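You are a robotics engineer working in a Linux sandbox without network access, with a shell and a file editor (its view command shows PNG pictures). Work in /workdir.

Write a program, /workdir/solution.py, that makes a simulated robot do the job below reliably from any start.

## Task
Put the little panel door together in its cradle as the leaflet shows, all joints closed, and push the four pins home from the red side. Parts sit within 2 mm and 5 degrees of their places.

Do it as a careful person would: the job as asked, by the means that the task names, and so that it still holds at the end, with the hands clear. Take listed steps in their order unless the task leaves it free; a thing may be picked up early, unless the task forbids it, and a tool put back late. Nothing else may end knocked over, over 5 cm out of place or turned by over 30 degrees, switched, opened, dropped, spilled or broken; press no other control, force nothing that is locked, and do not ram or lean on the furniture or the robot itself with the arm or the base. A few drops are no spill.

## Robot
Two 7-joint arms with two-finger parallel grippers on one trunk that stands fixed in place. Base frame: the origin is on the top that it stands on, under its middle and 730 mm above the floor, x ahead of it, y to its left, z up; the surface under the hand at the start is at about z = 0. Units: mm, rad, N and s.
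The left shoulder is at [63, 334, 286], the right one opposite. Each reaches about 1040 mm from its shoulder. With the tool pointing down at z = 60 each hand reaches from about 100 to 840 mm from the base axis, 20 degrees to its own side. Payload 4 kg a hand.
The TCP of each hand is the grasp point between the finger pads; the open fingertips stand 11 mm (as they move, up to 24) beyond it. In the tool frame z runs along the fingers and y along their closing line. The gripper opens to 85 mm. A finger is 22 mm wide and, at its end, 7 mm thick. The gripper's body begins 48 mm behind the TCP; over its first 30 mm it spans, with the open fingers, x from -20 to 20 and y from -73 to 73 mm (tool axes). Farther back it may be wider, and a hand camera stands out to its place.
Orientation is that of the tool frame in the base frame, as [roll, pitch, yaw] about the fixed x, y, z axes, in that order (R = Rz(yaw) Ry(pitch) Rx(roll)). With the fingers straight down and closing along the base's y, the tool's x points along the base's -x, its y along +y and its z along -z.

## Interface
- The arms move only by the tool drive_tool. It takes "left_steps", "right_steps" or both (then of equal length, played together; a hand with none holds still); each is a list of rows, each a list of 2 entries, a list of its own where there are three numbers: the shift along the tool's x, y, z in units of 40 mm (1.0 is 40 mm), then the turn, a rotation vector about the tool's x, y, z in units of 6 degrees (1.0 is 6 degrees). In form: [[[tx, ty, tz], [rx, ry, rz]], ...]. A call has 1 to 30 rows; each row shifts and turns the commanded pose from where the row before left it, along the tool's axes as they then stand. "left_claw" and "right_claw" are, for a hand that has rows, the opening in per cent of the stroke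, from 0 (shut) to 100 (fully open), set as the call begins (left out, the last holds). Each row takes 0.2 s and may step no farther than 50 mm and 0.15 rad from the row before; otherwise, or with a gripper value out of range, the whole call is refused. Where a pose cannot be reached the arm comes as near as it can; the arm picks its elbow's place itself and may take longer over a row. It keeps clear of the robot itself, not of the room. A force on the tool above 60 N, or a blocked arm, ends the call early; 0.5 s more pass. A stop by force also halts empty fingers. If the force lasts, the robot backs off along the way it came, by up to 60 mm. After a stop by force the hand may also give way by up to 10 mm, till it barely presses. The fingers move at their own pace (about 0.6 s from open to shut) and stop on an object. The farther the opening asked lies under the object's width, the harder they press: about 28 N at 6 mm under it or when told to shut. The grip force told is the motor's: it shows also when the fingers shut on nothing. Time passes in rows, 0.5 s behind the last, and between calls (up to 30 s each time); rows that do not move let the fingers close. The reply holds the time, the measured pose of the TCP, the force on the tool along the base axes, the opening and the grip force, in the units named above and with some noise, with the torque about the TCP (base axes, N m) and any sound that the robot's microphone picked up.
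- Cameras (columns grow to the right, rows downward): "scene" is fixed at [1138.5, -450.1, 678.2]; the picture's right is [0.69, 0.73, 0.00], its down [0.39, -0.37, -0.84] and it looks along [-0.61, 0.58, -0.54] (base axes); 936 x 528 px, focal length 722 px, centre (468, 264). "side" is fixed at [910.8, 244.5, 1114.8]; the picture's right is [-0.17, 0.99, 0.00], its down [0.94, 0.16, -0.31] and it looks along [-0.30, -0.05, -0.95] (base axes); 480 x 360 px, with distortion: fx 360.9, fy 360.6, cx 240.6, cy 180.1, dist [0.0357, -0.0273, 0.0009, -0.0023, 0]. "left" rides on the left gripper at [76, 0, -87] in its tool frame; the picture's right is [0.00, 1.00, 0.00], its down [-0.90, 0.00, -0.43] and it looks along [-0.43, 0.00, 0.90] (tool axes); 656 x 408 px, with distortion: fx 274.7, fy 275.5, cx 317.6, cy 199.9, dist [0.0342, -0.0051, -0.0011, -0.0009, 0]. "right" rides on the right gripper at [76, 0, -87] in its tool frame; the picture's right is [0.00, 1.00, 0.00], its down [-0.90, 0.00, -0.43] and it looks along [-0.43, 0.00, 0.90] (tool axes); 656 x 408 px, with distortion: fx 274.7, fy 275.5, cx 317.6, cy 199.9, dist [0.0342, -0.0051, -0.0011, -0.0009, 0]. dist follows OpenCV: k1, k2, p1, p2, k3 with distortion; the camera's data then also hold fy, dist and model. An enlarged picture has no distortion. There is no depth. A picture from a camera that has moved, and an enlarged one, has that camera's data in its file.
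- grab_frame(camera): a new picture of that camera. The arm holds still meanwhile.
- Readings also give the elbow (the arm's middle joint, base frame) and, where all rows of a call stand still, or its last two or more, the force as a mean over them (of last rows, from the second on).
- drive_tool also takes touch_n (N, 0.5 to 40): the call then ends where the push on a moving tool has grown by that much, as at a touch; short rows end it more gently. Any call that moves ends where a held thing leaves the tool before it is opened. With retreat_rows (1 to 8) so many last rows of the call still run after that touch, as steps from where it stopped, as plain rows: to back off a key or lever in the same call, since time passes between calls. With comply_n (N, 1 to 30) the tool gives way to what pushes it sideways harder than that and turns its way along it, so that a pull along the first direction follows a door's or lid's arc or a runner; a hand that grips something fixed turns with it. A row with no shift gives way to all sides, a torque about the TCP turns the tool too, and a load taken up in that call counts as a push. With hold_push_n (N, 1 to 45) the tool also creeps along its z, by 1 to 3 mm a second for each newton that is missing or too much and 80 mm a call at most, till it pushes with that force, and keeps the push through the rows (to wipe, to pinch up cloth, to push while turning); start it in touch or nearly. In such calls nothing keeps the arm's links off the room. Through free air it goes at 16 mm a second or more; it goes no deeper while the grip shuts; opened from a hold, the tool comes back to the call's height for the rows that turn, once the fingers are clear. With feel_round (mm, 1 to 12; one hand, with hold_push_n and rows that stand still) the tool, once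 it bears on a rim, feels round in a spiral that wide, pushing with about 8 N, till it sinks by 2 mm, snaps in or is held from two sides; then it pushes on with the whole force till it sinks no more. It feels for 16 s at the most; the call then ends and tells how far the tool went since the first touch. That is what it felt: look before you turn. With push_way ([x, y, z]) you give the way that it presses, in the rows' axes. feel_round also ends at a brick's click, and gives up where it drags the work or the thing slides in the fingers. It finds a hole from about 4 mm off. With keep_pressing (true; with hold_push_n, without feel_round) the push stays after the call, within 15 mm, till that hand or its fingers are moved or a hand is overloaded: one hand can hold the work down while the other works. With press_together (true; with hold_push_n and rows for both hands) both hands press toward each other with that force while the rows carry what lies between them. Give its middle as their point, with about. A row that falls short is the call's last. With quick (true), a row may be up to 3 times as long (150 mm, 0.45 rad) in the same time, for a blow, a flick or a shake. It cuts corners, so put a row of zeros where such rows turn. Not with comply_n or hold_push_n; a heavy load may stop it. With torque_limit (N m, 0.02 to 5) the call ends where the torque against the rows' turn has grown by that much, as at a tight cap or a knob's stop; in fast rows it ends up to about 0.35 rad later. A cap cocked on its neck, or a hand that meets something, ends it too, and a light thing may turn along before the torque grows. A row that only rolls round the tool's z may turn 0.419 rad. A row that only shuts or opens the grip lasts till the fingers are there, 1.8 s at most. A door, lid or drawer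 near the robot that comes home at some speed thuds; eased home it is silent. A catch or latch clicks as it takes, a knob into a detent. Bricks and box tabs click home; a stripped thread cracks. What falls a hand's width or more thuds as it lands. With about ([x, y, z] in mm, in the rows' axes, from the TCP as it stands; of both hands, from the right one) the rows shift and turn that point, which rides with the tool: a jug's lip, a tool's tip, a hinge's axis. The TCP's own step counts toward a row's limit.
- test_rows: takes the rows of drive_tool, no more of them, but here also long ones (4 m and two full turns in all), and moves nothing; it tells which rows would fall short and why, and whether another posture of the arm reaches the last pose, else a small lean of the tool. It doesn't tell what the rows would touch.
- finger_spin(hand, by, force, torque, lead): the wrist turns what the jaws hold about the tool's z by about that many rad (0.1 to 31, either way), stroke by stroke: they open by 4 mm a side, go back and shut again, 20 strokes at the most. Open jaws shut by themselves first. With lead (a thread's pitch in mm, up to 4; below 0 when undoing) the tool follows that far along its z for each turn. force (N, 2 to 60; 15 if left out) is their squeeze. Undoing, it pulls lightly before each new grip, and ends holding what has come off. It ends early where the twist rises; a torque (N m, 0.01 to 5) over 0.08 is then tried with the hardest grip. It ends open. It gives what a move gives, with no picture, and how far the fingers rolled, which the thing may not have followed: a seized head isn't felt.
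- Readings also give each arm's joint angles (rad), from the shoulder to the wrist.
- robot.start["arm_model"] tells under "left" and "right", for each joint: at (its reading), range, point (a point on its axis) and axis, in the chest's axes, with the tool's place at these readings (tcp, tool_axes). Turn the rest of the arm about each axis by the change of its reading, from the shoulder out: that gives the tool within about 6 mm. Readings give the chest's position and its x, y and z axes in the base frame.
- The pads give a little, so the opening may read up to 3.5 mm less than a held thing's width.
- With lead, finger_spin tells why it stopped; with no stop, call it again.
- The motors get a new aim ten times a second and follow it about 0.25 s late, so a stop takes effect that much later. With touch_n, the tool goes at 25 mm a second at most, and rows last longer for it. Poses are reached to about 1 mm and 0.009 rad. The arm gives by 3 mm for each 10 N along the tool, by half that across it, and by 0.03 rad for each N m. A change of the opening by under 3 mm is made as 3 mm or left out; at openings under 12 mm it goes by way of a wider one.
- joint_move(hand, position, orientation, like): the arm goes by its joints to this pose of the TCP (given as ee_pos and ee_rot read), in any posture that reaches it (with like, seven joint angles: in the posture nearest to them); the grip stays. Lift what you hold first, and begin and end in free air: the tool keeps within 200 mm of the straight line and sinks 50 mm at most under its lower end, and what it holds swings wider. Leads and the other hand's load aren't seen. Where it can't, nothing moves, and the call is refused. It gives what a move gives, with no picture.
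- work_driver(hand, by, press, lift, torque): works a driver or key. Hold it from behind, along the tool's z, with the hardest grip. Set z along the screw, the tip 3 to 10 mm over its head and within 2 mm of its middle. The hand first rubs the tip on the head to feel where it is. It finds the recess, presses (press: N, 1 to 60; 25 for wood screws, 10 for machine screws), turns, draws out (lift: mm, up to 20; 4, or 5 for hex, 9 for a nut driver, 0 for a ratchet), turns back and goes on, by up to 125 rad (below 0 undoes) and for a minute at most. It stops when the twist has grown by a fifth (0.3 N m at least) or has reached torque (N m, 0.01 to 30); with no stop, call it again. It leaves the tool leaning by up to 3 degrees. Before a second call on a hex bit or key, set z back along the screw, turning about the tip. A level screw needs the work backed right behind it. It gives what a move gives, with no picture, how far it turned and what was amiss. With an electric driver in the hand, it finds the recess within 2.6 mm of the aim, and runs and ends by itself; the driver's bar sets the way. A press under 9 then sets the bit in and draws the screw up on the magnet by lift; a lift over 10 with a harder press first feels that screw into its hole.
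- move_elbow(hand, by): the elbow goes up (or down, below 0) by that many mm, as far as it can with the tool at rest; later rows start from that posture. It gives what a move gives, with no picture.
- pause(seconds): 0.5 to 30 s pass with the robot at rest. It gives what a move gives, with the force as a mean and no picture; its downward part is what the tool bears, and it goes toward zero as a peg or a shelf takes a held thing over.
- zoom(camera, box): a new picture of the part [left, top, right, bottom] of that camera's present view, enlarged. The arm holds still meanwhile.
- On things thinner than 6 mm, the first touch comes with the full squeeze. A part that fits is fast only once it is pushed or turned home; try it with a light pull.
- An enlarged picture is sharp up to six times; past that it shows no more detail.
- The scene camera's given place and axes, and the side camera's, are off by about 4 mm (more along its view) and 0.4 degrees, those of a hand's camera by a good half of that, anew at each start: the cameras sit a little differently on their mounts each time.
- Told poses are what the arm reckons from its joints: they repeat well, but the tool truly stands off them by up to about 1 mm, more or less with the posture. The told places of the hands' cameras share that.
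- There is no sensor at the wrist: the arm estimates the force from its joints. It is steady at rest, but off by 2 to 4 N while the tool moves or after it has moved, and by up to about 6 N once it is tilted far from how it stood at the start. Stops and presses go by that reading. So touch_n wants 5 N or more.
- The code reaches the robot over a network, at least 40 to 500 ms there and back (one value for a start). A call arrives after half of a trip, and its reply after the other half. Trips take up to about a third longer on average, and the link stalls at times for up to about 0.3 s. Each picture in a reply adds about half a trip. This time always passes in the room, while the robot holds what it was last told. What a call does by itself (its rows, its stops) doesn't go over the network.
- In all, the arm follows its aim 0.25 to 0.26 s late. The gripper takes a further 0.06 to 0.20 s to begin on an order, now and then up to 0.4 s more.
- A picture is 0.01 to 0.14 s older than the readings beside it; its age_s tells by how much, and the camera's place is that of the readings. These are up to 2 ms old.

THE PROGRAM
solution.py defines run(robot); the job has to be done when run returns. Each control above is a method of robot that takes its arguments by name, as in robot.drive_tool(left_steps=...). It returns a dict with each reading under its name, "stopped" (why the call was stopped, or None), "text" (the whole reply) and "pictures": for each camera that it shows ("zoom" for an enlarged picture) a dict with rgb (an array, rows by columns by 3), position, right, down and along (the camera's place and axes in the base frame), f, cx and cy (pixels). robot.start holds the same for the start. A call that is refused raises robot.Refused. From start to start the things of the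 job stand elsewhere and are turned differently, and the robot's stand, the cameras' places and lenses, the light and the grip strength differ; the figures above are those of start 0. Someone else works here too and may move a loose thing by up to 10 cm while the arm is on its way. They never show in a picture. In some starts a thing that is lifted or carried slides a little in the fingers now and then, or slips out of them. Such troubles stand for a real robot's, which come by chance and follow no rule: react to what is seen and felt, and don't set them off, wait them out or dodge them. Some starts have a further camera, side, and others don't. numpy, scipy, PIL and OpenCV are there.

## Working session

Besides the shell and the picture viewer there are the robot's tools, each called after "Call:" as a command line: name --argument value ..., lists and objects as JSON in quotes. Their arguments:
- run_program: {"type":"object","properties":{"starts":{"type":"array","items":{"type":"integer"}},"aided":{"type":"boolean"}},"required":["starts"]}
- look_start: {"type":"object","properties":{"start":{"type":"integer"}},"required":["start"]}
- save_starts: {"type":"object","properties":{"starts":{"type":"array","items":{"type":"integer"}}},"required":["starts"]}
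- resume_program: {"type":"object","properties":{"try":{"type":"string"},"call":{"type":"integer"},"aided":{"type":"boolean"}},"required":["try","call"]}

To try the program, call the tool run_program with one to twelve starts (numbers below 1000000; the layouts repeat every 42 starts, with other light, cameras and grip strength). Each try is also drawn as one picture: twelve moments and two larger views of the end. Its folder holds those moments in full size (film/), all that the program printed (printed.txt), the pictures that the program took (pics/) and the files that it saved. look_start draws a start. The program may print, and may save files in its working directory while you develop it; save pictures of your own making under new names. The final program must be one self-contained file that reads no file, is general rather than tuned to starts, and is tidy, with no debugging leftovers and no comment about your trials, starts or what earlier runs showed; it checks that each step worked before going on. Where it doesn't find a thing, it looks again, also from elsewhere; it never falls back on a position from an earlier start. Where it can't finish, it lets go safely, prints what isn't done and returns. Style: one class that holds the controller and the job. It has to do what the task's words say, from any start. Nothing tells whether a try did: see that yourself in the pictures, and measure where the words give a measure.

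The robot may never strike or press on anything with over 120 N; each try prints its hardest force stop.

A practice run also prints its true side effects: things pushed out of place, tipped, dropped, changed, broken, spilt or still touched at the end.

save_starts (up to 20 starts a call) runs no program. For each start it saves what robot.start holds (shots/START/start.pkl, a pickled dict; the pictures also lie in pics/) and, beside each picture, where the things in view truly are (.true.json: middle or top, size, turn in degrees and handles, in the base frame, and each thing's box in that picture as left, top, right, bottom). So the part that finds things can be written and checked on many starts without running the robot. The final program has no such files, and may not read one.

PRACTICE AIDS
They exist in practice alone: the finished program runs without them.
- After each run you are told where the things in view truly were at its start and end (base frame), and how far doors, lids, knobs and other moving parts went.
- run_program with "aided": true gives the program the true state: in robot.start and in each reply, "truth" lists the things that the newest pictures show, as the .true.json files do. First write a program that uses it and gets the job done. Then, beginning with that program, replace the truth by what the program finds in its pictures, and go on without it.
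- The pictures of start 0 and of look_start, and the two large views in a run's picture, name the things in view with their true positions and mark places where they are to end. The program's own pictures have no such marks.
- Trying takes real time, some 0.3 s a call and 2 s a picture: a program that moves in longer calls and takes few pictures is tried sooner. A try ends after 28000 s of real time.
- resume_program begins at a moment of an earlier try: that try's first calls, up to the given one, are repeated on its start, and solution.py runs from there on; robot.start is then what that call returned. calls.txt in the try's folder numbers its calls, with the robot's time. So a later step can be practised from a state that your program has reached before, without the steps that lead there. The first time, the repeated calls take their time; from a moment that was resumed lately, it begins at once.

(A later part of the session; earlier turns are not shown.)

```bash
cd /workdir && cat dev/e_motion.py dev/f_survey.py
```

```text
# ---------------------------------------------------------------- the controller and the job

BACK = 100.0    # how far behind a grasp the open hand starts and ends
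HOVER = 30.0    # how far short of its way in a carried part arrives
ROOMS = 0.8, -1.5    # the least room round the hand that a plan may leave, and as a last resort
LYING, UPRIGHT, TALLEST = 45.0, 175.0, 265.0    # how high things may stand that have not been found


def other_hand(hand):
    return HANDS[hand == "left"]


class Stuck(Exception):
    """The job cannot go on."""


class DoorJob:
    SWIVELS = np.array([0, 0.25, -0.25, 0.5, -0.5, 0.8, -0.8])

    def __init__(self, robot):
        self.robot = robot
        self.reading = start = robot.start
        chest = pose(np.array(start["chest axes"]).T, start["chest position"])
        self.arms = {hand: arm_from_model(start["arm_model"][hand], chest) for hand in HANDS}
        self.lens = start["pictures"]
        self.mount = {hand: inverse(self.tool(hand)) @ camera_pose(self.lens[hand]) for hand in HANDS}
        self.mount_fix, self.registered = {camera: pose() for camera in self.lens}, False
        self.held = {hand: None for hand in HANDS}
        self.things, self.cradle, self.boards = [], None, ()
        self.steps, self.doubted = job_steps(), False
        self.failed, self.least_room = {hand: [] for hand in HANDS}, ROOMS[0]
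        self.unknown_height, self.beyond = TALLEST, NO_BOXES

    # ------------------------------------------------------------ readings

    def tool(self, hand):
        return pose(Rotation.from_euler("xyz", self.reading[hand + "_ee_rot"]).as_matrix(),
                    self.reading[hand + "_ee_pos"])

    def joints(self, hand):
        return np.array(self.reading[hand + "_joint angles"])

    def opening(self, hand):
        return float(np.clip(self.reading[hand + "_opening"], 0, 85))

    def force(self, hand):
        return np.array(self.reading[hand + "_ft_force"])

    def note(self, reading):
        """Takes in a reply and moves what the hands hold along with them."""
        self.reading = reading
        for hand, hold in self.held.items():
            if hold:
                hold.part.T = trued(self.tool(hand) @ hold.in_tool)
        return reading

    # ------------------------------------------------------------ moving

    def drive(self, hand, poses, opening=None, start=None, **options):
        """Drives through the poses, one row each; tells whether all rows ran."""
        poses = [self.tool(hand) if start is None else start, *poses]
        steps = [inverse(A) @ B for A, B in zip(poses, poses[1:])]
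        rows = [[list(step[:3, 3] / 40), list(turn_of(step[:3, :3]) / (6 * DEG))] for step in steps]
        if opening is not None:
            options[hand + "_claw"] = float(np.clip(opening / 0.85, 0, 100))
        for first in range(0, len(rows), 30):
            if self.note(self.robot.drive_tool(**{hand + "_steps": rows[first:first + 30]}, **options))["stopped"]:
                return False
        return True

    def move(self, hand, T, speed=30.0, **options):
        """Moves straight to T, easing in and out, by at most speed mm a row."""
        start = self.tool(hand)
        distance, angle = apart(start, T)
        rows = int(np.ceil(1.4 * max(distance / speed, angle / (speed * 0.004), 0.5)))
        share = np.arange(1, rows + 1) / rows
        return self.drive(hand, between(start, T, share - np.sin(2 * np.pi * share) * 0.06), **options)

    def set_opening(self, hand, opening):
        self.drive(hand, [self.tool(hand)], opening)

    def obstacles(self, hand, leave_out=(), passing=True):
        """The boxes that this hand has to keep clear of."""
        other = other_hand(hand)
        skip = [*leave_out, *([self.held[hand].part] if self.held[hand] else [])]
        boxes = [ROOM, self.beyond, self.screens(*skip)]
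        if passing:
            boxes += [[box(3000, 3000, (0, self.unknown_height))], grown(placed(self.tool(other), self.load_boxes(other)), 4),
                      grown(link_boxes(self.arms[other], self.joints(other)), 15)]
        return np.concatenate(boxes)

    def load_boxes(self, hand):
        """The hand with what it holds, in the tool's frame."""
        hold = self.held[hand]
        return np.concatenate([hand_boxes(self.opening(hand))]
                              + ([placed(hold.in_tool, hold.part.shape.boxes)] if hold else []))

    def reach(self, hand, stations, fixed, near=None):
        """For runs of tool poses (n, stations, 4, 4), the best posture at the first and its cost."""
        arm = self.arms[hand]
        q, room = postures(arm, stations[:, :, None], self.SWIVELS)
        room = np.where(np.abs(q - q[:, :1]).max((1, 3)) < 1.3, room.min(1), -1)
        cost = np.where(room > 0.1, 6 * np.maximum(0.4 - room, 0) + 0.8 * self.SWIVELS ** 2, np.inf)
        if near is not None:
            cost += 0.25 * np.abs(q[:, 0] - near).max(-1)
        i, j = np.nonzero(np.isfinite(cost))
        if len(i):
            gap = clearance(link_boxes(arm, q[i, :, j]), fixed, 40).min(-1)
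            cost[i, j] += np.where(gap > 5, (40 - gap) / 40, np.inf)
        best = cost.argmin(1)
        each = np.arange(len(best))
        return q[each, 0, best], cost[each, best]

    def route(self, hand, goal):
        """Postures to pass on a free way to the goal posture, or None."""
        arm, fixed, load = self.arms[hand], self.obstacles(hand), self.load_boxes(hand)

        def gaps(q):
            return np.minimum(clearance(placed(forward(arm, q)[0], load), fixed),
                              clearance(link_boxes(arm, q), fixed))

        def free(a, b):
            q = np.linspace(a, b, 3 + int(np.abs(b - a) @ (45, 45, 35, 35, 25, 25, 8)))
            gap, T = gaps(q), forward(arm, q)[0]
            way = np.r_[0, np.cumsum(np.linalg.norm(np.diff(apply(T, 100 * np.eye(3)), axis=0), axis=-1).max(-1))]
            wanted = np.minimum(gap[0] + 0.05 * way, gap[-1] + 0.05 * (way[-1] - way)) - 2
            return (gap >= np.minimum(wanted, 18)).all()

        def raised(q):
            T = forward(arm, q)[0]
            options = [track(arm, q, shifted(T, rise * Z)) for rise in (70, 160)]
            options += [q - (0, lift, 0, 0, 0, 0, 0) for lift in (0.25, 0.55)]
            options += [np.r_[q[0], 0.1, 0, 1.3, 0, 1.6, q[6]]]
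            return [o for o in options if (np.abs(o - q)[:6] < 2.5).all() and (o > arm.limits[:, 0] + 0.05).all()
                    and (o < arm.limits[:, 1] - 0.05).all() and gaps(o) > 18]

        start = self.joints(hand)
        if free(start, goal):
            return [goal]
        firsts = [[]] + [[q] for q in raised(start) if free(start, q)]
        lasts = [[]] + [[q] for q in raised(goal) if free(q, goal)]
        ways = sorted(((a, b) for a, b in product(firsts, lasts) if a or b),
                      key=lambda w: (np.abs(np.diff([start, *w[0], *w[1], goal], axis=0)).max(1) + 0.3).sum())
        return next((a + b + [goal] for a, b in ways if free((a or [start])[0], (b or [goal])[0])), None)

    def swing(self, hand, goal):
        """Turns the joints to the goal posture, in legs that each keep near a straight line."""
        arm, start = self.arms[hand], self.joints(hand)
        T = forward(arm, np.linspace(start, goal, 15))[0]
        way = T[:, :3, 3]
        if (np.linalg.norm(way - np.linspace(way[0], way[-1], 15), axis=1).max() < 130
                and way[:, 2].min() > way[[0, -1], 2].min() - 35):
            try:
                return not self.note(self.robot.joint_move(
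                    hand=hand, position=list(way[-1]), like=list(goal),
                    orientation=list(Rotation.from_matrix(T[-1, :3, :3]).as_euler("xyz"))))["stopped"]
            except self.robot.Refused:
                log("refused", hand, start, goal, way[0], way[-1])
                if np.abs(goal - start).max() < 0.7:
                    rows = 2 + int(np.abs(goal - start) @ (30, 30, 25, 25, 15, 15, 12))
                    arrived = self.drive(hand, forward(arm, np.linspace(start, goal, rows)[1:])[0], start=T[0])
                    return arrived and apart(self.tool(hand), T[-1])[0] < 15
        return self.swing(hand, (start + goal) / 2) and self.swing(hand, goal)

    def travel(self, hand, T, q):
        """Brings the tool to T in about the posture q; tells whether it got there."""
        way = self.route(hand, track(self.arms[hand], q, T))
        return way is not None and all(self.swing(hand, goal) for goal in way)

    def travel_to_any(self, hand, poses, penalty=0.0):
        """Travels to whichever of the poses is free and easiest to reach."""
        fixed = self.obstacles(hand)
        q, cost = self.reach(hand, poses[:, None], fixed, self.joints(hand))
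        cost += penalty + np.where(clearance(placed(poses, self.load_boxes(hand)), fixed) > 20, 0, np.inf)
        return any(self.travel(hand, poses[i], q[i]) for i in np.argsort(cost)[:4] if np.isfinite(cost[i]))

    def park(self, hand):
        side = 1 if hand == "left" else -1
        poses = pose(pointing_down(np.arange(12) * 30 * DEG), (300, side * 640, 400))
        return self.tool(hand)[1, 3] * side > 600 and self.tool(hand)[2, 3] > 380 or self.travel_to_any(hand, poses)

    # ------------------------------------------------------------ looking

    def zoom(self, camera, T, centre, radius):
        """A picture from the camera, which stands at T, enlarged round the ball that is given."""
        lens, p = self.lens[camera], apply(inverse(T), centre)
        size, depth = np.array(lens["rgb"].shape[1::-1], float), max(p[2], 30)
        half = size / 2 * np.clip(2 * lens["f"] * radius / depth / size[1], 1 / 6, 1)
        middle = np.clip(lens["f"] * p[:2] / depth + (lens["cx"], lens["cy"]), half, size - half)
        return self.robot.zoom(camera=camera, box=list(np.r_[middle - half, middle + half]))["pictures"]["zoom"]

    def shoot(self, hand, centre, radius):
        """A view from the hand's camera as it stands."""
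        picture = self.zoom(hand, self.tool(hand) @ self.mount[hand], centre, radius)
        other = other_hand(hand)
        return view_of(picture, self.mount_fix[hand], np.concatenate(
            [placed(self.tool(hand), finger_boxes(self.opening(hand))), placed(self.tool(other), hand_boxes(self.opening(other)))]))

    def face(self, hand, centre, distance, toward):
        """Takes the camera to about that distance from centre, that way; tells whether it could."""
        poses, penalty = [], []
        for lean, scale in product((1, 0.6), (1, 0.85, 1.2)):
            way = unit(Z + lean * (unit(toward) - Z))
            eye = centre + way * distance * scale
            for pitch, side in ((12, 0), (0, 0), (25, 0), (12, 18), (12, -18)):
                yaw = np.arange(18) * 20 * DEG
                R = frame(-way, pointing_down(yaw)[..., 1]) @ turn((side * DEG, pitch * DEG, 0))
                poses.append(pose(R, eye - R @ self.mount[hand][:3, 3]))
                penalty.append(np.full(18, 3 * (1 - lean) + 3 * abs(scale - 1) + 0.02 * (abs(pitch - 12) + abs(side))))
        return self.travel_to_any(hand, np.concatenate(poses), np.concatenate(penalty))

    def look(self, hand, centre, radius, distance, toward=Z):
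        return self.shoot(hand, centre, radius) if self.face(hand, centre, distance, toward) else None


    def looks_round(self, hand, centre, radius, distance, lean, headings):
        """Pictures of a place from these compass headings, each leaning that many degrees off the vertical."""
        ways = [turn(h * DEG * Z) @ (np.sin(lean * DEG), 0, np.cos(lean * DEG)) for h in headings]
        return [view for view in (self.look(hand, centre, radius, distance, way) for way in ways) if view]

    def screens(self, *leave_out):
        return boxes_of([t for t in self.things if not among(t, leave_out)])

    def nearer_hand(self, point):
        return min(HANDS, key=lambda hand: np.linalg.norm(point - self.arms[hand].shoulder))

    def use(self, hand):
        """Gets the other hand out of this one's way."""
        self.park(other_hand(hand))

    # ------------------------------------------------------------ the survey

    def find_landmarks(self):
        """Finds the cradle, the two boards and the leaflet in wide pictures."""
        rounds = [("left", (560, 480), (540, 180), (380, 250)), ("right", (520, -110), (290, -170)),
                  ("left", (700, 300), (450, 650), (450, 0)), ("right", (450, 60), (600, -300), (200, -350))]
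        found, views = {}, {hand: [] for hand in HANDS}
        for number, (hand, *spots) in enumerate(rounds):
            self.use(hand)
            views[hand] += [v for v in (self.look(hand, np.r_[spot, 0], 900, 500) for spot in spots) if v]
            for kind in LANDMARK_EDGES:
                if kind not in found and (number or kind != "stile board"):
                    best = find_standing(kind, views[hand], list(found.values()))
                    log(kind, hand, vars(best).get("share"), best.score)
                    if best.score > (4.5 if kind == "leaflet" else 6) and best.share > 0.52:
                        found[kind] = best
            if len(found) == len(LANDMARK_EDGES):
                return found
        raise Stuck("cannot find the " + " or the ".join(set(LANDMARK_EDGES) - set(found)))

    def align_camera(self, hand, mark):
        """Finds how the camera truly sits on the hand, from pictures of a landmark at three rolls of the wrist."""
        poses = pose(pointing_down(np.arange(12) * 30 * DEG), mark.T[:3, 3] + 270 * Z)
        rolls, views = postures(self.arms[hand], poses, 0)[0][:, 6], []
        for roll in np.array([2.3, 0.2, -1.9]) * np.sign(self.joints(hand)[6]):
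            if self.travel_to_any(hand, poses, 3 * np.abs(rolls - roll)):
                views.append(self.shoot(hand, mark.T[:3, 3] + 30 * Z, 170))
        if len(views) < 3:
            views += self.looks_round(hand, mark.T[:3, 3] + 30 * Z, 170, 330, 25, (90, 180, 270))
        options = [thing(mark.kind, mark.T @ pose(turn(angle * Z))) for angle in (0, np.pi)]
        for option in options:
            option.fix = calibrate(option, views, self.screens(mark))
            for view in views:
                view.T = view.told @ option.fix
            option.share = edge_support([option], views, self.screens(mark))[0]
        best = max(options, key=lambda option: option.share)
        log("calibrated", hand, [o.share for o in options], best.fix[:3, 3])
        mark.T, self.mount_fix[hand] = best.T, best.fix
        for view in views:
            view.T = view.told @ best.fix
        return views

    def inspect(self, hand, part, views):
        """Looks at a stile or rail till it is clear what it is and where its groove lies."""
        length = part.T[:3, 0 if part.kind == "stile" else 2]
        sides = [s * axis for axis in part.T[:3, :3].T for s in (1, -1) if abs(axis @ length) < 0.5 and abs(axis[2]) < 0.75]
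        sides.sort(key=lambda side: side @ (part.T[:3, 3] - self.arms[hand].shoulder))
        ways = [(unit(side * (1, 1, 0)) + slant * length) * (1, 1, 0) + rise * Z
                for rise, slant in ((1.1, 0), (1.4, 0.8), (1.4, -0.8)) for side in sides]
        views = list(views) if part.kind == "stile" else []
        while True:
            best, lead = identify(part, views, self.screens(part))
            log("identify", best.kind, best.T[:3, 3], best.T[:3, 2], lead, len(views))
            if lead > 1.2 and len(views) > 1 or not ways:
                break
            view = self.look(hand, part.T[:3, 3], part.shape.radius + 20, 230, ways.pop(0))
            if view:
                views.append(view)
                fit([part], views, self.screens(part), loose(part, 1.5, 1.5))
        vars(part).update(vars(best))

    def missing(self):
        """How many of each family of parts are still to be found."""
        lack = Counter(family(place.kind) for step in self.steps for place in step)
        return lack - Counter(family(t.kind) for t in self.things)

    def forget(self, part):
        self.things = [t for t in self.things if t is not part]

    def update(self, hand, views, centre, families):
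        """Forgets the loose parts that the views show to be gone, and finds missing ones of these families."""
        for part in [part for part in self.loose_parts() if np.linalg.norm(part.T[:3, 3] - centre) < 220]:
            seen, screens = thing(part.kind, part.T), self.screens(part)
            if refit([seen], views, screens, [loose(part, 2, 2)]) < 0.3 and edge_support([part], views, screens)[1] > 40:
                log("gone", part.kind, part.T[:3, 3])
                self.forget(part)
                families = [*families, family(part.kind)]
        before = len(self.things)
        for name in ("panel", "stile", "rail", "pin"):
            lack = self.missing()[name] * (name in families)
            if lack and name == "panel":
                self.things += find_panels(self.boards[1], views, self.things)
            elif lack and name == "pin":
                self.things += find_pins(lack, views, self.things)
            elif lack:
                self.things += find_bars("end rail" if name == "rail" else name, lack, views, self.things, centre, 450)
        self.unknown_height = LYING
        for part in self.things[before:]:
            log("found", part.kind, part.T[:3, 3], part.share, part.amount, part.colour)
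            if family(part.kind) in ("stile", "rail"):
                self.inspect(hand, part, views)

    def search(self, near, families, most=20, views=None):
        """Looks for missing parts round near and then further afield; tells whether any turned up."""
        start, end = (board.T[:3, 3] for board in self.boards)
        side = 190 * unit(np.cross(Z, end - start))
        spots = [start + along * (end - start) + across * side
                 for along, across in product(np.linspace(-0.25, 1.25, 6), (-1, 0, 1))]
        near, lack = near * (1, 1, 0), self.missing().total()
        spots = sorted((s for s in spots if np.linalg.norm(s - near) > 90), key=lambda s: np.linalg.norm(s - near))
        views = views or {hand: [] for hand in HANDS}
        for spot in [near, *spots][:most]:
            if not set(families) & set(self.missing()):
                break
            hand, self.unknown_height = self.nearer_hand(spot), UPRIGHT
            log("search", hand, spot, self.missing())
            self.use(hand)
            views[hand] += self.looks_round(hand, spot + 15 * Z, 190, 340, 25, range(30, 360, 72 if spot is near else 120))
            keep("search", (views[hand][-9:], [(t.kind, t.T) for t in self.things], spot))
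            self.update(hand, views[hand][-9:], spot, families)
        return self.missing().total() < lack

    def survey(self):
        """Finds everything that the job needs."""
        for hand in HANDS:
            self.move(hand, shifted(self.tool(hand), max(0, 340 - self.tool(hand)[2, 3]) * Z))
        marks = self.find_landmarks()
        self.things, self.cradle = list(marks.values()), marks["cradle"]
        self.boards = marks["stile board"], marks["rail board"]
        start, end = (board.T[:3, 3] for board in self.boards)
        self.beyond = np.array([bar(at + 400 * way, at + 900 * way, Z, 900, TALLEST)
                                for at, way in ((start, unit(start - end)), (end, unit(end - start)))])
        for hand, mark, board, families in (("right", self.boards[0], self.boards[0], ("stile", "pin")),
                                            ("left", self.cradle, self.boards[1], ("panel", "rail"))):
            self.unknown_height = UPRIGHT
            self.use(hand)
            self.align_camera(hand, mark)
            views = self.looks_round(hand, board.T[:3, 3] + 15 * Z, 265, 410, 23, range(0, 360, 60))
            fit([board], views, self.screens(board), freedom(*STANDING))
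            keep("board", (views, [(t.kind, t.T) for t in self.things]))
            self.update(hand, views, board.T[:3, 3], families)
            self.search(board.T[:3, 3], families, 5, {hand: views, other_hand(hand): []})

    def find_door(self, hand):
        """Finds the cradle anew, with all that stands in it."""
        door, middle = [self.cradle, *self.placed_parts()], self.cradle.T[:3, 3]
        self.move(hand, shifted(self.tool(hand), 90 * Z))
        self.unknown_height = TALLEST
        views = self.looks_round(hand, middle, 330, 520, 18, (0, 120, 240)) + [self.overview(middle, 330)]
        self.unknown_height = LYING
        found = find_standing("cradle", views, [t for t in self.things if not among(t, door)])
        log("door found", vars(found).get("T"), found.score, vars(found).get("share"))
        if found.score < 4:
            raise Stuck("cannot find the cradle again")
        nudge(door, step_to(self.cradle.T, found.T))
```

```bash
cd /workdir && cat dev/g_plan.py
```

```text
    # ------------------------------------------------------------ planning

    def placed_parts(self):
        return [place.part for step in self.steps for place in step if place.part]

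    def loose_parts(self):
        return [t for t in self.things if t.kind in GRASPS and not among(t, self.placed_parts())]

    def stop_at(self, place):
        """A place in the door as the end of a leg: the bottom stile's goes by the cradle, the others by that stile."""
        first = self.steps[0][0]
        door = self.cradle.T if place is first or not first.part else first.part.T @ inverse(first.T)
        return Record(T=door @ place.T, out=door[:3, :3] @ place.out * (place.depth + HOVER), place=place, aloft=False)

    def access(self, hand, part, stop, other=None, crowd=NO_BOXES):
        """For each grasp, the best tool pose to take the part at this stop or to leave it there, and its cost.

        The part comes or goes along the vector stop.out; the open hand comes or goes along its own axis.
        Given the access at the leg's other end, only the grasps that are best there are weighed.
        """
        table = other.table if other else GRASPS[part.kind]
        costs = other.total if other else table.cost
        wanted = np.argsort(costs)[:min(150 if other and not stop.place else len(costs), np.isfinite(costs).sum())]
        fixed = np.concatenate([self.obstacles(hand, [part], False), crowd])
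        poses = (stop.T @ np.array(part.shape.same))[None] @ table.G[wanted, None]
        wrist = poses[..., :3, 3] - self.arms[hand].hand * poses[..., :3, 2]
        possible = (wrist[..., 2] > 50) & (poses[..., 2, 2] < (0.6 if stop.aloft else 0.1))
        possible &= np.linalg.norm(wrist - self.arms[hand].shoulder, axis=-1) < self.arms[hand].upper + self.arms[hand].fore
        cost, posture = np.full(poses.shape[:2], np.inf), np.zeros(poses.shape[:2] + (7,))
        for width in np.unique(table.width[wanted]):
            i, j = np.nonzero(possible & (table.width[wanted] == width)[:, None])
            shut, wide = hand_boxes(width), hand_boxes(width + 7)
            room = np.full(len(i), 12.0)
            for boxes, back, share, slack in ((wide[[0, 6]], 0, 0, 0), (wide, 0, 0, 0), (shut, 0, 0, 0), (wide, 30, 0, 1),
                                              (wide, 65, 0, 2), (wide, BACK, 0, 12), (shut, 0, 0.3, 0),
                                              (shut, 0, 0.65, 1), (shut, 0, 1, 2)):
                if len(i):
                    tool = shifted(poses[i, j] @ pose(p=-back * Z), share * stop.out)
                    room = np.minimum(room, clearance(placed(tool, boxes), fixed, 12 + slack) - slack)
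                    i, j, room = (a[room > self.least_room] for a in (i, j, room))
            if len(i):
                at = poses[i, j]
                posture[i, j], cost[i, j] = self.reach(
                    hand, np.stack([at, at @ pose(p=-BACK * Z), shifted(at, stop.out)], 1), fixed)
                cost[i, j] += 4 * np.exp((0.8 - room) / 1.5) + 0.1 * (12 - room) + self.blindness(hand, stop, at)
                for tool in self.failed[hand]:
                    cost[i, j] += 4 * (np.linalg.norm(apply(at, [0 * Z, -60 * Z, 60 * X]) - apply(tool, [0 * Z, -60 * Z, 60 * X]),
                                                      axis=-1).max(-1) < 25)
        best = (np.arange(len(wanted)), cost.argmin(1))
        found = Record(hand=hand, stop=stop, table=table, cost=np.full(len(costs), np.inf), tool=np.zeros((len(costs), 4, 4)),
                       q=np.zeros((len(costs), 7)))
        found.cost[wanted], found.tool[wanted], found.q[wanted] = cost[best], poses[best], posture[best]
        found.total = table.cost + found.cost
        return found

    def blindness(self, hand, stop, tools):
        """The cost of tool poses from which the camera cannot see the part's leading end go in."""
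        if not stop.place:
            return 0.0
        if stop.place.kind in ("stile", "panel"):
            return 1.5 * (1 + tools[:, 2, 2])
        tip = apply(stop.T, (0, 0, -PIN_END if stop.place.kind == "pin" else -RAIL_END))
        p = apply(inverse(tools @ self.mount[hand]), [tip])[:, 0]
        return np.clip((np.abs(np.arctan2(p[:, 1], p[:, 2]) + 5 * DEG) - 22 * DEG) / (10 * DEG), 0, 3)

    @np.errstate(invalid="ignore")
    def leg(self, part, take, put):
        """The best grasp for one hand's move of the part from one stop to the next."""
        k = (take.total + put.cost).argmin()
        ends = [Record(**vars(end.stop), tool=end.tool[k], q=end.q[k]) for end in (take, put)]
        return Record(part=part, hand=take.hand, cost=take.total[k] + put.cost[k], take=ends[0], put=ends[1],
                      width=take.table.width[k], terms=(take.total[k] - take.cost[k], take.cost[k], put.cost[k]))

    def stop_of(self, part):
        """Where the part lies, with the way along which it lifts clear of what is round it."""
        if part.out is not None:
            return Record(T=part.T, out=part.out, place=None, aloft=False, snag=0)
        fixed = self.screens(part)
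        upright = max((s * part.T[:3, k] for k in range(3) for s in (1, -1)), key=lambda axis: axis[2])
        ways = [upright if part.kind == "panel" else Z] + [unit(Z + lean * turn(k * np.pi / 4 * Z) @ X)
                                                           for lean in (0.3, 0.8) for k in range(8)]
        here, rise = clearance(boxes_of([part]), fixed), np.arange(4, 200, 6.0)
        options = []
        for way in ways:
            gaps = clearance(placed(shifted(part.T, rise[:, None] * way), part.shape.boxes), fixed)
            end = next(iter(np.nonzero((gaps > 15) & (rise > 50))[0]), len(rise) - 1)
            options.append((max(min(here, 0) - gaps[:end + 1].min() - 1, 0), rise[end] * way))
        snag, out = min(options, key=lambda option: option[0])
        return Record(T=part.T, out=out, place=None, aloft=False, snag=snag)

    def rests(self, part):
        """For each way that the part can lie on a board, the stop with the most room round it."""
        form, length = part.shape, X if part.kind == "stile" else Z
        for at in PANEL_STANDS if part.kind == "panel" else ():
            T = self.boards[1].T @ pose(p=at) @ PANEL_IN_STAND
            if clearance(placed(T, form.boxes), self.screens(part, self.boards[1])) > 0:
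                yield Record(T=T, out=60 * Z, place=None, aloft=False)
        spots = np.array(list(product(range(-100, 101, 20), range(-140, 141, 20), [BOARD_TOP])))
        for board, up, yaw in product(self.boards, RESTS_ON[part.kind], np.arange(12) * 30 * DEG):
            R = turn(yaw * Z) @ frame(up, length).T
            poses = pose(R, spots - (form.corners @ R[2]).min() * Z)
            poses = board.T @ poses[(np.abs(apply(poses, form.corners)[..., :2]) < (128, 158)).all((1, 2))]
            others = np.concatenate([self.screens(part, board), boxes_of([board])[1:]])
            room = clearance(placed(poses, form.boxes), others, 60)
            if room.max(initial=0) > 10:
                best = (room - 0.04 * np.linalg.norm(poses[:, :3, 3], axis=1)).argmax()
                yield Record(T=poses[best], out=55 * Z, place=None, aloft=False)

    def meetings(self, part):
        """Stops in the air where one hand can pass a stile to the other."""
        for ahead, yaw, roll in product((480, 600), np.arange(6) * 30 * DEG, np.arange(8) * 45 * DEG):
            if part.kind == "stile":
                yield Record(T=pose(turn(yaw * Z) @ turn(roll * X), (ahead, 0, 370)), out=Z, place=None, aloft=True)

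    def detours(self, part, takes, puts, stops):
        """Plans in two legs by way of one of the stops."""
        for stop in stops:
            seconds = [self.leg(part, self.access(put.hand, part, stop, put), put) for put in puts]
            for second, take in product(sorted(seconds, key=lambda leg: leg.cost)[:2], takes):
                if np.isfinite(second.cost) and not (stop.aloft and take.hand == second.hand):
                    crowd = NO_BOXES
                    if stop.aloft:
                        crowd = grown(np.concatenate([
                            placed(second.take.tool @ pose(p=-np.arange(0, BACK + 1, 50)[:, None] * Z),
                                   hand_boxes(second.width + 45)).reshape(-1, 4, 4),
                            link_boxes(self.arms[second.hand], second.take.q)]), 15)
                    yield [self.leg(part, take, self.access(take.hand, part, stop, take, crowd)), second]

    def present_hold(self, hand):
        """The access to a part that the hand holds already."""
        hold, free = self.held[hand], np.zeros(1)
        return Record(hand=hand, stop=Record(T=hold.part.T, aloft=False, snag=0), cost=free, total=free,
                      tool=self.tool(hand)[None], q=self.joints(hand)[None],
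                      table=Record(G=inverse(hold.in_tool)[None], width=np.array([hold.width]), cost=free))

    def plan(self, places):
        """The cheapest legs that bring a part to one of the places, or None."""
        def cost(legs):
            return sum(leg.cost + 2 for leg in legs) + 3 * legs[0].take.snag

        stops = [self.stop_at(place) for place in places]
        for self.least_room in ROOMS:
            takes = [(self.held[hand].part, [self.present_hold(hand)]) for hand in HANDS if self.held[hand]]
            takes = takes or [(part, [self.access(hand, part, self.stop_of(part)) for hand in HANDS])
                              for part in self.loose_parts() if any(place.kind == part.kind for place in places)]
            plans = [[self.leg(part, take, self.access(take.hand, part, stop, take))] for part, options in takes
                     for take, stop in product(options, stops) if stop.place.kind == part.kind]
            for ways, limit in ((self.rests, 11), (self.meetings, 30)):
                for part, options in takes:
                    options = [take for take in options if np.isfinite(take.cost).any()]
                    if options and min(map(cost, plans), default=np.inf) > limit:
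                        puts = [self.access(hand, part, stop) for hand, stop in product(HANDS, stops)
                                if stop.place.kind == part.kind]
                        plans += self.detours(part, options, puts, ways(part))
            if np.isfinite(min(map(cost, plans), default=np.inf)):
                return min(plans, key=cost)
        return None

    def plan_aside(self, part, takes):
        """The cheapest leg that lays the part on a board, as a list of one, or None."""
        legs = [self.leg(part, take, self.access(take.hand, part, stop, take))
                for take, stop in product(takes, self.rests(part))]
        return sorted((leg for leg in legs if np.isfinite(leg.cost)), key=lambda leg: leg.cost)[:1]
```

```bash
cd /workdir && cat dev/h_job.py dev/y_debug.py dev/z_run.py
```

```text
    # ------------------------------------------------------------ measuring a part

    def overview(self, centre, radius):
        """A view from the scene camera, enlarged round the ball that is given."""
        robot = [placed(self.tool(hand), hand_boxes(self.opening(hand))) for hand in HANDS]
        robot += [link_boxes(self.arms[hand], self.joints(hand)) for hand in HANDS]
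        picture = self.zoom("scene", camera_pose(self.lens["scene"]), centre, radius)
        return view_of(picture, self.mount_fix["scene"], np.concatenate(robot))

    def register(self, view, parts):
        """Corrects the scene camera's pose by these parts in its view; tells whether they show well enough."""
        seen, screens = [thing(part.kind, part.T) for part in parts], self.screens(*parts)
        for shift, angle in ((2, 0.15),) if self.registered else ((9, 0.4), (3, 0.4)):
            fit(seen, [view], screens, freedom(shift, angle))
        share, amount = edge_support(seen, [view], screens)
        log("  scene", step_to(parts[0].T, seen[0].T), share, amount)
        view.T = parts[0].T @ inverse(seen[0].T) @ view.T
        if share < 0.55 or amount < 60:
            return False
        self.mount_fix["scene"], self.registered = inverse(view.told) @ view.T, True
        return True

    def sight(self, hand, part, place, freedoms):
        """Measures the door, and a part at or near its place in it; returns the views, or None if the door is not there."""
        door = [self.cradle, *self.placed_parts()]
        middle, radius = part.T[:3, 3], part.shape.radius + 45
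        views = [self.shoot(hand, middle, radius)]
        dbg = self.cradle.T
        share = refit(door, views, self.screens(*door), [freedom((s, s, 0.7), (0.1, 0.1, s / 5)) for s in (1.5, 7)], 0.6)
        log("  door", step_to(dbg, self.cradle.T), edge_support(door, views, self.screens(*door)))
        if share < DOUBTFUL:
            picture("own", views[0], self.things)
            return None
        far = self.overview((middle + self.stop_at(place).T[:3, 3]) / 2, radius + 50)
        views += [far] * self.register(far, door)
        if door[1:]:
            fit(door[1:], views, self.screens(*door[1:]),
                freedom((0.4, 0.3, 0.15), (0.4, 0.05, 0.1), self.cradle.T[:3, :3]), search=False)
        dbg = part.T
        keep("sight", (views, part.kind, part.T, [(t.kind, t.T) for t in self.things if t is not part], self.tool(hand), freedoms))
        part.share = refit([part], views, self.screens(part), freedoms)
        log("  part", step_to(dbg, part.T), [edge_support([part], [v], self.screens(part)) for v in views])
        picture("own", views[0], self.things), picture("far", far, self.things)
        if self.held[hand]:
            self.held[hand].in_tool = inverse(self.tool(hand)) @ part.T
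        return views

    def slides(self, hand, *sizes):
        """Freedoms of a part between the hand's pads, each by so many mm and degrees."""
        return [freedom((size, 0.4, size), (0.4, size, 0.4), self.tool(hand)[:3, :3]) for size in sizes]

    def nearest_as(self, part, T):
        """The pose that stands for T by the part's symmetry and is nearest to the part's own."""
        if part.kind == "pin":
            return pose(turn(np.cross(part.T[:3, 2], T[:3, 2])) @ part.T[:3, :3], T[:3, 3])
        return min((T @ same for same in part.shape.same), key=lambda option: apart(option, part.T)[1])

    def misfit(self, part, place, short=0.0):
        """How far the part's ends lie, at the most, from where they belong that far short of its place."""
        stop = self.stop_at(place)
        T = self.nearest_as(part, shifted(stop.T, short * unit(stop.out)))
        size = np.abs(part.shape.corners).max(0)
        ends = np.array([-1, 1])[:, None] * size * (size == size.max())
        off = apply(part.T, ends) - apply(T, ends)
        along = off @ unit(stop.out)
        return max(np.abs(along).max(), 0.4 * np.linalg.norm(off - along[:, None] * unit(stop.out), axis=1).max())

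    # ------------------------------------------------------------ taking and leaving

    def settle(self, hand, T):
        """Takes out what the joints' friction has left of a move to T."""
        for _ in range(3):
            distance, angle = apart(self.tool(hand), T)
            if distance > 0.35 or angle > 0.003:
                self.move(hand, between(self.tool(hand), T, 0.8 if distance < 1.5 else 1), 10)

    def advance(self, hand, T, pace, force):
        """Goes toward T at pace mm a row till the push has grown by force, and eases off; returns the distance left."""
        distance, angle = apart(self.tool(hand), T)
        rows = int(np.ceil(max(distance / pace, angle / 0.05, 1)))
        finished = self.drive(hand, between(self.tool(hand), T, np.arange(1, rows + 1) / rows), touch_n=force)
        left = apart(self.tool(hand), T)[0]
        log("    advance", finished, left, self.force(hand), self.opening(hand))
        if finished and left > 2:
            self.drive(hand, between(T, self.tool(hand), [0.3, 0.6, 0.9]), start=T)
        return left

    def roomy_opening(self, hand, part, T, width):
        """The widest opening at which the hand can come to T or leave it."""
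        fixed, way = self.obstacles(hand, [part], False), T @ pose(p=-np.arange(0, 70, 15)[:, None] * Z)
        openings = width + np.arange(7, 24, 2)
        gaps = np.array([clearance(placed(way, hand_boxes(opening)), fixed).min() for opening in openings])
        return openings[gaps >= min(gaps[0] - 0.3, 3)].max()

    def holding(self, hand):
        return bool(self.held[hand]) and abs(self.opening(hand) - self.held[hand].width) < 3.5

    def release(self, hand):
        """Opens the hand and draws it back along its axis."""
        hold, self.held[hand] = self.held[hand], None
        self.set_opening(hand, self.roomy_opening(hand, hold.part, self.tool(hand), max(hold.width, self.opening(hand))))
        self.move(hand, self.tool(hand) @ pose(p=-BACK * Z), 20)

    def look_again(self, hand, part):
        """Measures the part from the open hand behind it; tells whether it still lies about where it did."""
        views, screens = [self.shoot(hand, part.T[:3, 3], part.shape.radius + 25)], self.screens(part)
        dbg = part.T
        keep("hover", (views, part.kind, part.T, screens))
        angle = min(1 / DEG / part.shape.radius, 3)
        share = refit([part], views, screens, [freedom((s, s, 0.7), (angle, angle, s * angle)) for s in (2, 5)], 0.65)
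        log("hover", part.kind, step_to(dbg, part.T), share, edge_support([part], views, screens)[1], colour_support(part, views, screens))
        picture("hover", views[0], self.things)
        if share > (0.35 if self.doubted else 0.58):
            return True
        self.doubted = True
        self.forget(part)
        return False

    def take(self, leg):
        """Grasps the part and lifts it clear; tells whether it is in the hand."""
        hand, part, giver = leg.hand, leg.part, other_hand(leg.hand)
        if not leg.take.aloft:
            self.use(hand)
        if not self.travel(hand, leg.take.tool @ pose(p=-BACK * Z), leg.take.q):
            return False
        self.set_opening(hand, leg.width + 45)
        if not self.look_again(hand, part):
            return False
        seen = part.T
        T = seen @ inverse(self.nearest_as(part, leg.take.T)) @ leg.take.tool
        self.set_opening(hand, self.roomy_opening(hand, part, T, leg.width))
        self.move(hand, T @ pose(p=-45 * Z), 20)
        self.settle(hand, T @ pose(p=-45 * Z))
        if self.advance(hand, T, 4, 10) < 4:
            self.set_opening(hand, 0)
        log("closed", step_to(T, self.tool(hand)), self.opening(hand), self.force(hand))
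        in_tool = inverse(self.tool(hand)) @ seen
        in_tool[1, 3] = (inverse(T) @ seen)[1, 3]
        self.held[hand] = Record(part=part, in_tool=in_tool, width=leg.width)
        if not self.holding(hand):
            self.release(hand)
            return False
        if leg.take.aloft:
            self.release(giver)
            self.park(giver)
        part.out, self.doubted = None, False
        self.move(hand, shifted(self.tool(hand), leg.take.out), 12)
        return self.holding(hand)

    def tool_for(self, hand, T):
        """The tool's pose that holds its part at T."""
        return self.nearest_as(self.held[hand].part, T) @ inverse(self.held[hand].in_tool)

    def set_down(self, leg):
        """Lays the part on a board, feeling for it."""
        hand, part = leg.hand, leg.part
        refit([part], [self.shoot(hand, part.T[:3, 3], part.shape.radius + 25)], self.screens(part), self.slides(hand, 3, 10))
        self.held[hand].in_tool = inverse(self.tool(hand)) @ part.T
        T = self.tool_for(hand, leg.put.T)
        self.move(hand, shifted(T, leg.put.out - 15 * Z))
        if self.advance(hand, shifted(T, 6 * Z), 4, 8) < 3:
            self.advance(hand, shifted(T, -4 * Z), 1, 6)
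        if not self.holding(hand):
            return False
        self.release(hand)
        part.T = shifted(self.nearest_as(part, leg.put.T), (part.T - leg.put.T)[:3, 3] * (1, 1, 0))
        return True

    # ------------------------------------------------------------ fitting

    def line_up(self, hand, place, short, offset=0 * X):
        """The tool's pose that holds its part that far short of the place."""
        stop = self.stop_at(place)
        return self.tool_for(hand, shifted(stop.T, short * unit(stop.out) + self.cradle.T[:3, :3] @ offset))

    def check_hold(self, hand, place):
        """Measures the door and the part in the hand; tells whether the part can go in as it is held."""
        part = self.held[hand].part
        views = self.sight(hand, part, place, self.slides(hand, 4, 12))
        if not views:
            self.find_door(hand)
            return False
        if family(part.kind) == "rail":
            best, lead = identify(part, views, self.screens(part))
            log("  identity", best.kind, apart(best.T, part.T)[1], lead)
            if lead > 1.2 and (best.kind != part.kind or part.kind == "end rail" and apart(best.T, part.T)[1] > 1):
                vars(part).update(vars(best))
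                self.held[hand].in_tool = inverse(self.tool(hand)) @ part.T
                return False
        room = clearance(placed(self.line_up(hand, place, 0), hand_boxes(self.opening(hand) + 5)),
                         self.obstacles(hand, passing=False))
        log("  room", room)
        return part.share > 0.35 and room > -2.5

    def push_home(self, hand, place, offset):
        """One try at pushing the held part into its place; tells whether it is there."""
        part = self.held[hand].part
        self.settle(hand, self.line_up(hand, place, place.depth + 4, offset))
        for short, pace, checked in ((place.depth - 10, 1.2, place.yields), (6, 4, False), (-place.beyond, 1, True)):
            left = self.advance(hand, self.line_up(hand, place, short, offset * (short > 6)), pace, place.force)
            if not self.holding(hand) or left > 3 and short > 6:
                return False
            if checked:
                seen = self.sight(hand, part, place, self.slides(hand, 1.5, 5))
                log("  misfit", short, self.misfit(part, place, max(short, 0)))
                if not seen or self.misfit(part, place, max(short, 0)) > (4 if short > 0 else 2.2):
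                    return False
        return True

    def face_place(self, hand, place):
        """Takes the camera to where it sees the place from the red side; tells whether it could."""
        toward = self.cradle.T[:3, :3] @ (0.6 * np.sign(place.T[0, 3]), -0.45 if place.kind == "pin" else -1, 1)
        return self.face(hand, self.stop_at(place).T[:3, 3], 200 + SHAPES[place.kind].radius, toward)

    def seated(self, hand, place, part):
        """Checks with the empty hand that the part sits home in the place; else it counts as loose or lost."""
        place.part = part
        for second_look in (False, True):
            part.T, part.share = self.stop_at(place).T, 0.0
            if second_look and not self.face_place(hand, place):
                break
            if not self.sight(hand, part, place, [loose(part, 1.5, 1), loose(part, 6, 4)]):
                self.find_door(hand)
            log("RESULT", place.name, part.share, self.misfit(part, place), truths(self))
            if part.share > DOUBTFUL and self.misfit(part, place) < 1.6:
                part.T = self.stop_at(place).T
                return True
        part.out, place.part = self.stop_at(place).out, None
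        if part.share < DOUBTFUL:
            self.forget(part)
        return False

    def insert(self, leg):
        """Lines the part up with its place and pushes it home, feeling to either side where it does not go in."""
        hand, part, place = leg.hand, leg.part, leg.put.place
        if not self.check_hold(hand, place):
            return False
        for aside in (0, 0, 1.1, -1.1, 2.2, -2.2):
            self.advance(hand, self.line_up(hand, place, place.depth + 4), 5, 10)
            if not (self.holding(hand) and self.sight(hand, part, place, self.slides(hand, 1.2, 5))):
                break
            if self.push_home(hand, place, aside * np.cross(place.out, X)):
                self.release(hand)
                return self.seated(hand, place, part)
            log("RETRY", place.name)
            spy(self, place.name)
            if not self.holding(hand):
                break
            self.withdraw(hand, place, 10)
        if self.holding(hand):
            self.withdraw(hand, place, HOVER)
        return False

    def withdraw(self, hand, place, clear):
        """Draws the held part straight out till it is that far clear of its way in."""
        stop = self.stop_at(place)
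        out = unit(stop.out)
        way = place.depth + clear - (self.held[hand].part.T - stop.T)[:3, 3] @ out
        self.move(hand, shifted(self.tool(hand), max(way, 0) * out), 5)

    # ------------------------------------------------------------ the job

    def carry_out(self, leg):
        """Does one leg; tells whether it went as planned."""
        hand, put = leg.hand, leg.put
        if not (self.held[hand] or self.take(leg)):
            return False
        if not (self.travel(hand, shifted(put.tool, put.out), put.q) and self.holding(hand)):
            return False
        return put.aloft or (self.insert(leg) if put.place else self.set_down(leg))

    def recover(self, leg):
        """After a leg that went wrong: finds the part again if it has moved or slipped out of the hand."""
        part, place = leg.part, leg.put.place
        for hand in HANDS:
            if self.held[hand] and not self.holding(hand):
                log("SLIPPED", part.kind, part.T[:3, 3], self.opening(hand), self.reading["text"][-300:])
                self.release(hand)
                if place and self.misfit(part, place) < place.depth + HOVER + 10:
                    self.seated(hand, place, part)
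                else:
                    self.forget(part)
        if among(part, self.things):
            self.failed[leg.hand] += [leg.put.tool if self.held[leg.hand] else leg.take.tool]
        else:
            self.search(part.T[:3, 3], [family(part.kind)])

    def fill(self, step):
        """Fills the places of one step."""
        tries = 6 + 4 * len(step)
        while places := [place for place in step if not place.part]:
            if (tries := tries - 1) < 0:
                raise Stuck("the " + places[0].name + " does not go in")
            legs = self.plan(places) or self.make_room(places)
            log("PLAN", places[0].name, [(l.hand, l.put.place and l.put.place.name, np.array(l.terms), l.width, l.take.tool[:3, 2], l.put.tool[:3, 2]) for l in legs], self.least_room, self.reading["time"])
            failed = next((leg for leg in legs if not self.carry_out(leg)), None)
            if failed:
                log("FAILED", failed.part.kind)
                self.recover(failed)
            checkpoint(self, places[0].name)

    def make_room(self, places):
        """Where no plan is open: puts down what is held, finds what is missing, or moves a part to a freer spot."""
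        for hand in HANDS:
            if self.held[hand]:
                return self.plan_aside(self.held[hand].part, [self.present_hold(hand)])
        name = family(places[0].kind)
        if self.search(self.boards[name in ("rail", "panel")].T[:3, 3], [name]):
            return []
        for part in sorted(self.loose_parts(), key=lambda part: family(part.kind) != name):
            legs = self.plan_aside(part, [self.access(hand, part, self.stop_of(part)) for hand in HANDS])
            if legs and part.kind != "panel":
                return legs
        raise Stuck("there is no way to get the " + places[0].name + " to its place")

    def check_pins(self):
        """Looks at each pin once more; tells whether all sit home."""
        hand, places = self.nearer_hand(self.cradle.T[:3, 3]), self.steps[-2] + self.steps[-1]
        self.use(hand)
        return all([self.seated(hand, place, place.part) for place in places if self.face_place(hand, place)])

    def assemble(self):
        for _ in range(3):
            for step in self.steps:
                self.fill(step)
            if self.check_pins():
                return
        raise Stuck("the pins do not stay home")

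    def finish(self):
        """Puts down what the hands still hold and takes them clear."""
        for hand in HANDS:
            if self.holding(hand):
                for leg in self.plan_aside(self.held[hand].part, [self.present_hold(hand)]):
                    self.carry_out(leg)
            if self.held[hand]:
                self.advance(hand, shifted(self.tool(hand), -self.tool(hand)[2, 3] * Z), 5, 6)
                self.release(hand)
        for hand in HANDS:
            self.park(hand)

    def run(self):
        try:
            if not self.things:
                self.survey()
                checkpoint(self, "survey")
            self.assemble()
            print("The door is assembled and pinned.")
        except (Stuck, self.robot.Refused) as trouble:
            print(f"Stopped: {trouble}. Not done:",
                  ", ".join(place.name for step in self.steps for place in step if not place.part))
        self.finish()


import pickle as _pk, os as _os, time as _tm
np.set_printoptions(precision=2, suppress=True, linewidth=200, legacy="1.25")
_KEPT, _CALLS, _N = {}, [0], [0]
def _fmt(a):
    if isinstance(a, (float, np.floating)): return "%.2f" % a
    if isinstance(a, (list, tuple)): return "(" + " ".join(map(_fmt, a)) + ")"
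    if isinstance(a, np.ndarray) and a.shape == (6,): return _fmt(a[:3]) + _fmt(a[3:] / DEG)
    if isinstance(a, np.ndarray) and a.ndim == 1: return "[" + " ".join("%.1f" % v for v in a) + "]"
    return str(a)
def log(*a):
    with open("log.txt", "a") as f: f.write("%d " % _CALLS[0] + " ".join(map(_fmt, a)) + "\n")
def _strip(x):
    if isinstance(x, Record) and hasattr(x, "rgb"): return Record(**{**vars(x), "cache": {}})
    if isinstance(x, (list, tuple)): return type(x)(map(_strip, x))
    return x
def keep(key, x):
    _N[0] += 1
    _pk.dump(_strip(x), open("%s_%03d.pkl" % (key, _CALLS[0]), "wb"))
def picture(tag, v, things):
    im = v.rgb.copy()
    for t in things:
        line = outline(v, t, boxes_of([o for o in things if o is not t]))
        for u in line.uv: cv2.circle(im, tuple(np.round(u * 8).astype(int)), 7, (0, 255, 255) if t.kind in GRASPS else (60, 60, 255), -1, cv2.LINE_AA, 3)
    cv2.imwrite("o_%03d_%s.jpg" % (_CALLS[0], tag), im[..., ::-1])
def spy(job, tag, centre=None, radius=170):
    p = job.scene; C = camera_pose(p)
    c = apply(inverse(C), apply(job.cradle.T, (0, 0, 130)) if centre is None else centre)
    m = p["f"] * c[:2] / c[2] + (p["cx"], p["cy"]); h = p["f"] * radius / c[2] * np.array((1.5, 1))
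    size = np.array(p["rgb"].shape[1::-1]); h = np.minimum(h, size / 2); m = np.clip(m, h, size - h)
    cv2.imwrite("s_%03d_%s.jpg" % (_CALLS[0], tag.replace(" ", "_")), job.robot.zoom(camera="scene", box=list(np.r_[m - h, m + h]))["pictures"]["zoom"]["rgb"][..., ::-1])
def checkpoint(job, name):
    log("CHECKPOINT", name, job.reading["time"])
    _pk.dump({k: _strip(v) for k, v in vars(job).items() if k not in ("robot", "reading")}, open("ck_%d.pkl" % _CALLS[0], "wb"))
_TRUTH = []
def truths(job):
    rows = [(family(t["name"]), np.array(t.get("centre", t.get("top")), float), t.get("tilt"), t.get("yaw")) for t in _TRUTH]
    c = [r for r in rows if r[0] == "cradle"]
    if not c: return ""
    F = inverse(pose(job.cradle.T[:3, :3], c[0][1] - 32 * Z))
    return " ".join("%s%s/%s" % (n[:2], np.round(apply(F, p)).astype(int).tolist(), t) for n, p, t, _ in rows if n != "cradle" and np.linalg.norm(apply(F, p)[:2] / (150, 70)) < 1.2).replace(", ", ",")
_JOB, _TOLD = [], set()
def _watch():
    job = _JOB[0]
    if not job.things or not job.placed_parts() and job.missing(): return
    for t in _TRUTH:
        fam, c = family(t["name"]), np.array(t.get("centre", t.get("top")))
        if fam in ("stile", "rail", "pin", "panel", "cradle"):
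            d = min([np.linalg.norm((o.T[:3, 3] - c) * (1, 1, fam != "cradle")) for o in job.things if family(o.kind) == fam] + [999])
            if d > 7 and (fam, *c) not in _TOLD:
                _TOLD.add((fam, *c)); log("TRUTH-OFF", t["name"], c, t.get("yaw"), t.get("tilt"), d)
class _Counted:
    def __init__(s, robot): s._r = robot; s.start = robot.start; s.Refused = robot.Refused
    def __getattr__(s, n):
        f = getattr(s._r, n)
        def call(**k):
            _CALLS[0] += 1
            try: r = f(**k)
            except s.Refused as e:
                log("REFUSED", n, e); raise
            if r.get("truth"):
                _TRUTH[:] = r["truth"]; _watch()
            if r.get("stopped") and "touch_n" not in k: log("STOPPED", n, r["stopped"])
            return r
        return call
def make_job(robot):
    robot = _Counted(robot)
    if robot.start["time"] > 0:
        path = open("/workdir/resume.txt").read().strip()
        job = DoorJob.__new__(DoorJob); vars(job).update(_pk.load(open(path, "rb"))); job.robot = robot; job.reading = robot.start
        _CALLS[0] = int(path.split("_")[-1][:-4])
        for t in job.things: t.shape = SHAPES[t.kind]
        _JOB.append(job)
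        return job, True
    job = DoorJob(robot); job.scene = robot.start["pictures"]["scene"]
    _JOB.append(job)
    return job, False
def run(robot):
    job, resumed = make_job(robot)
    job.run()
    job.look("left", job.cradle.T[:3, 3] + 120 * Z, 200, 400); log("END", job.reading["time"], truths(job)); job.park("left"); spy(job, "end")
```

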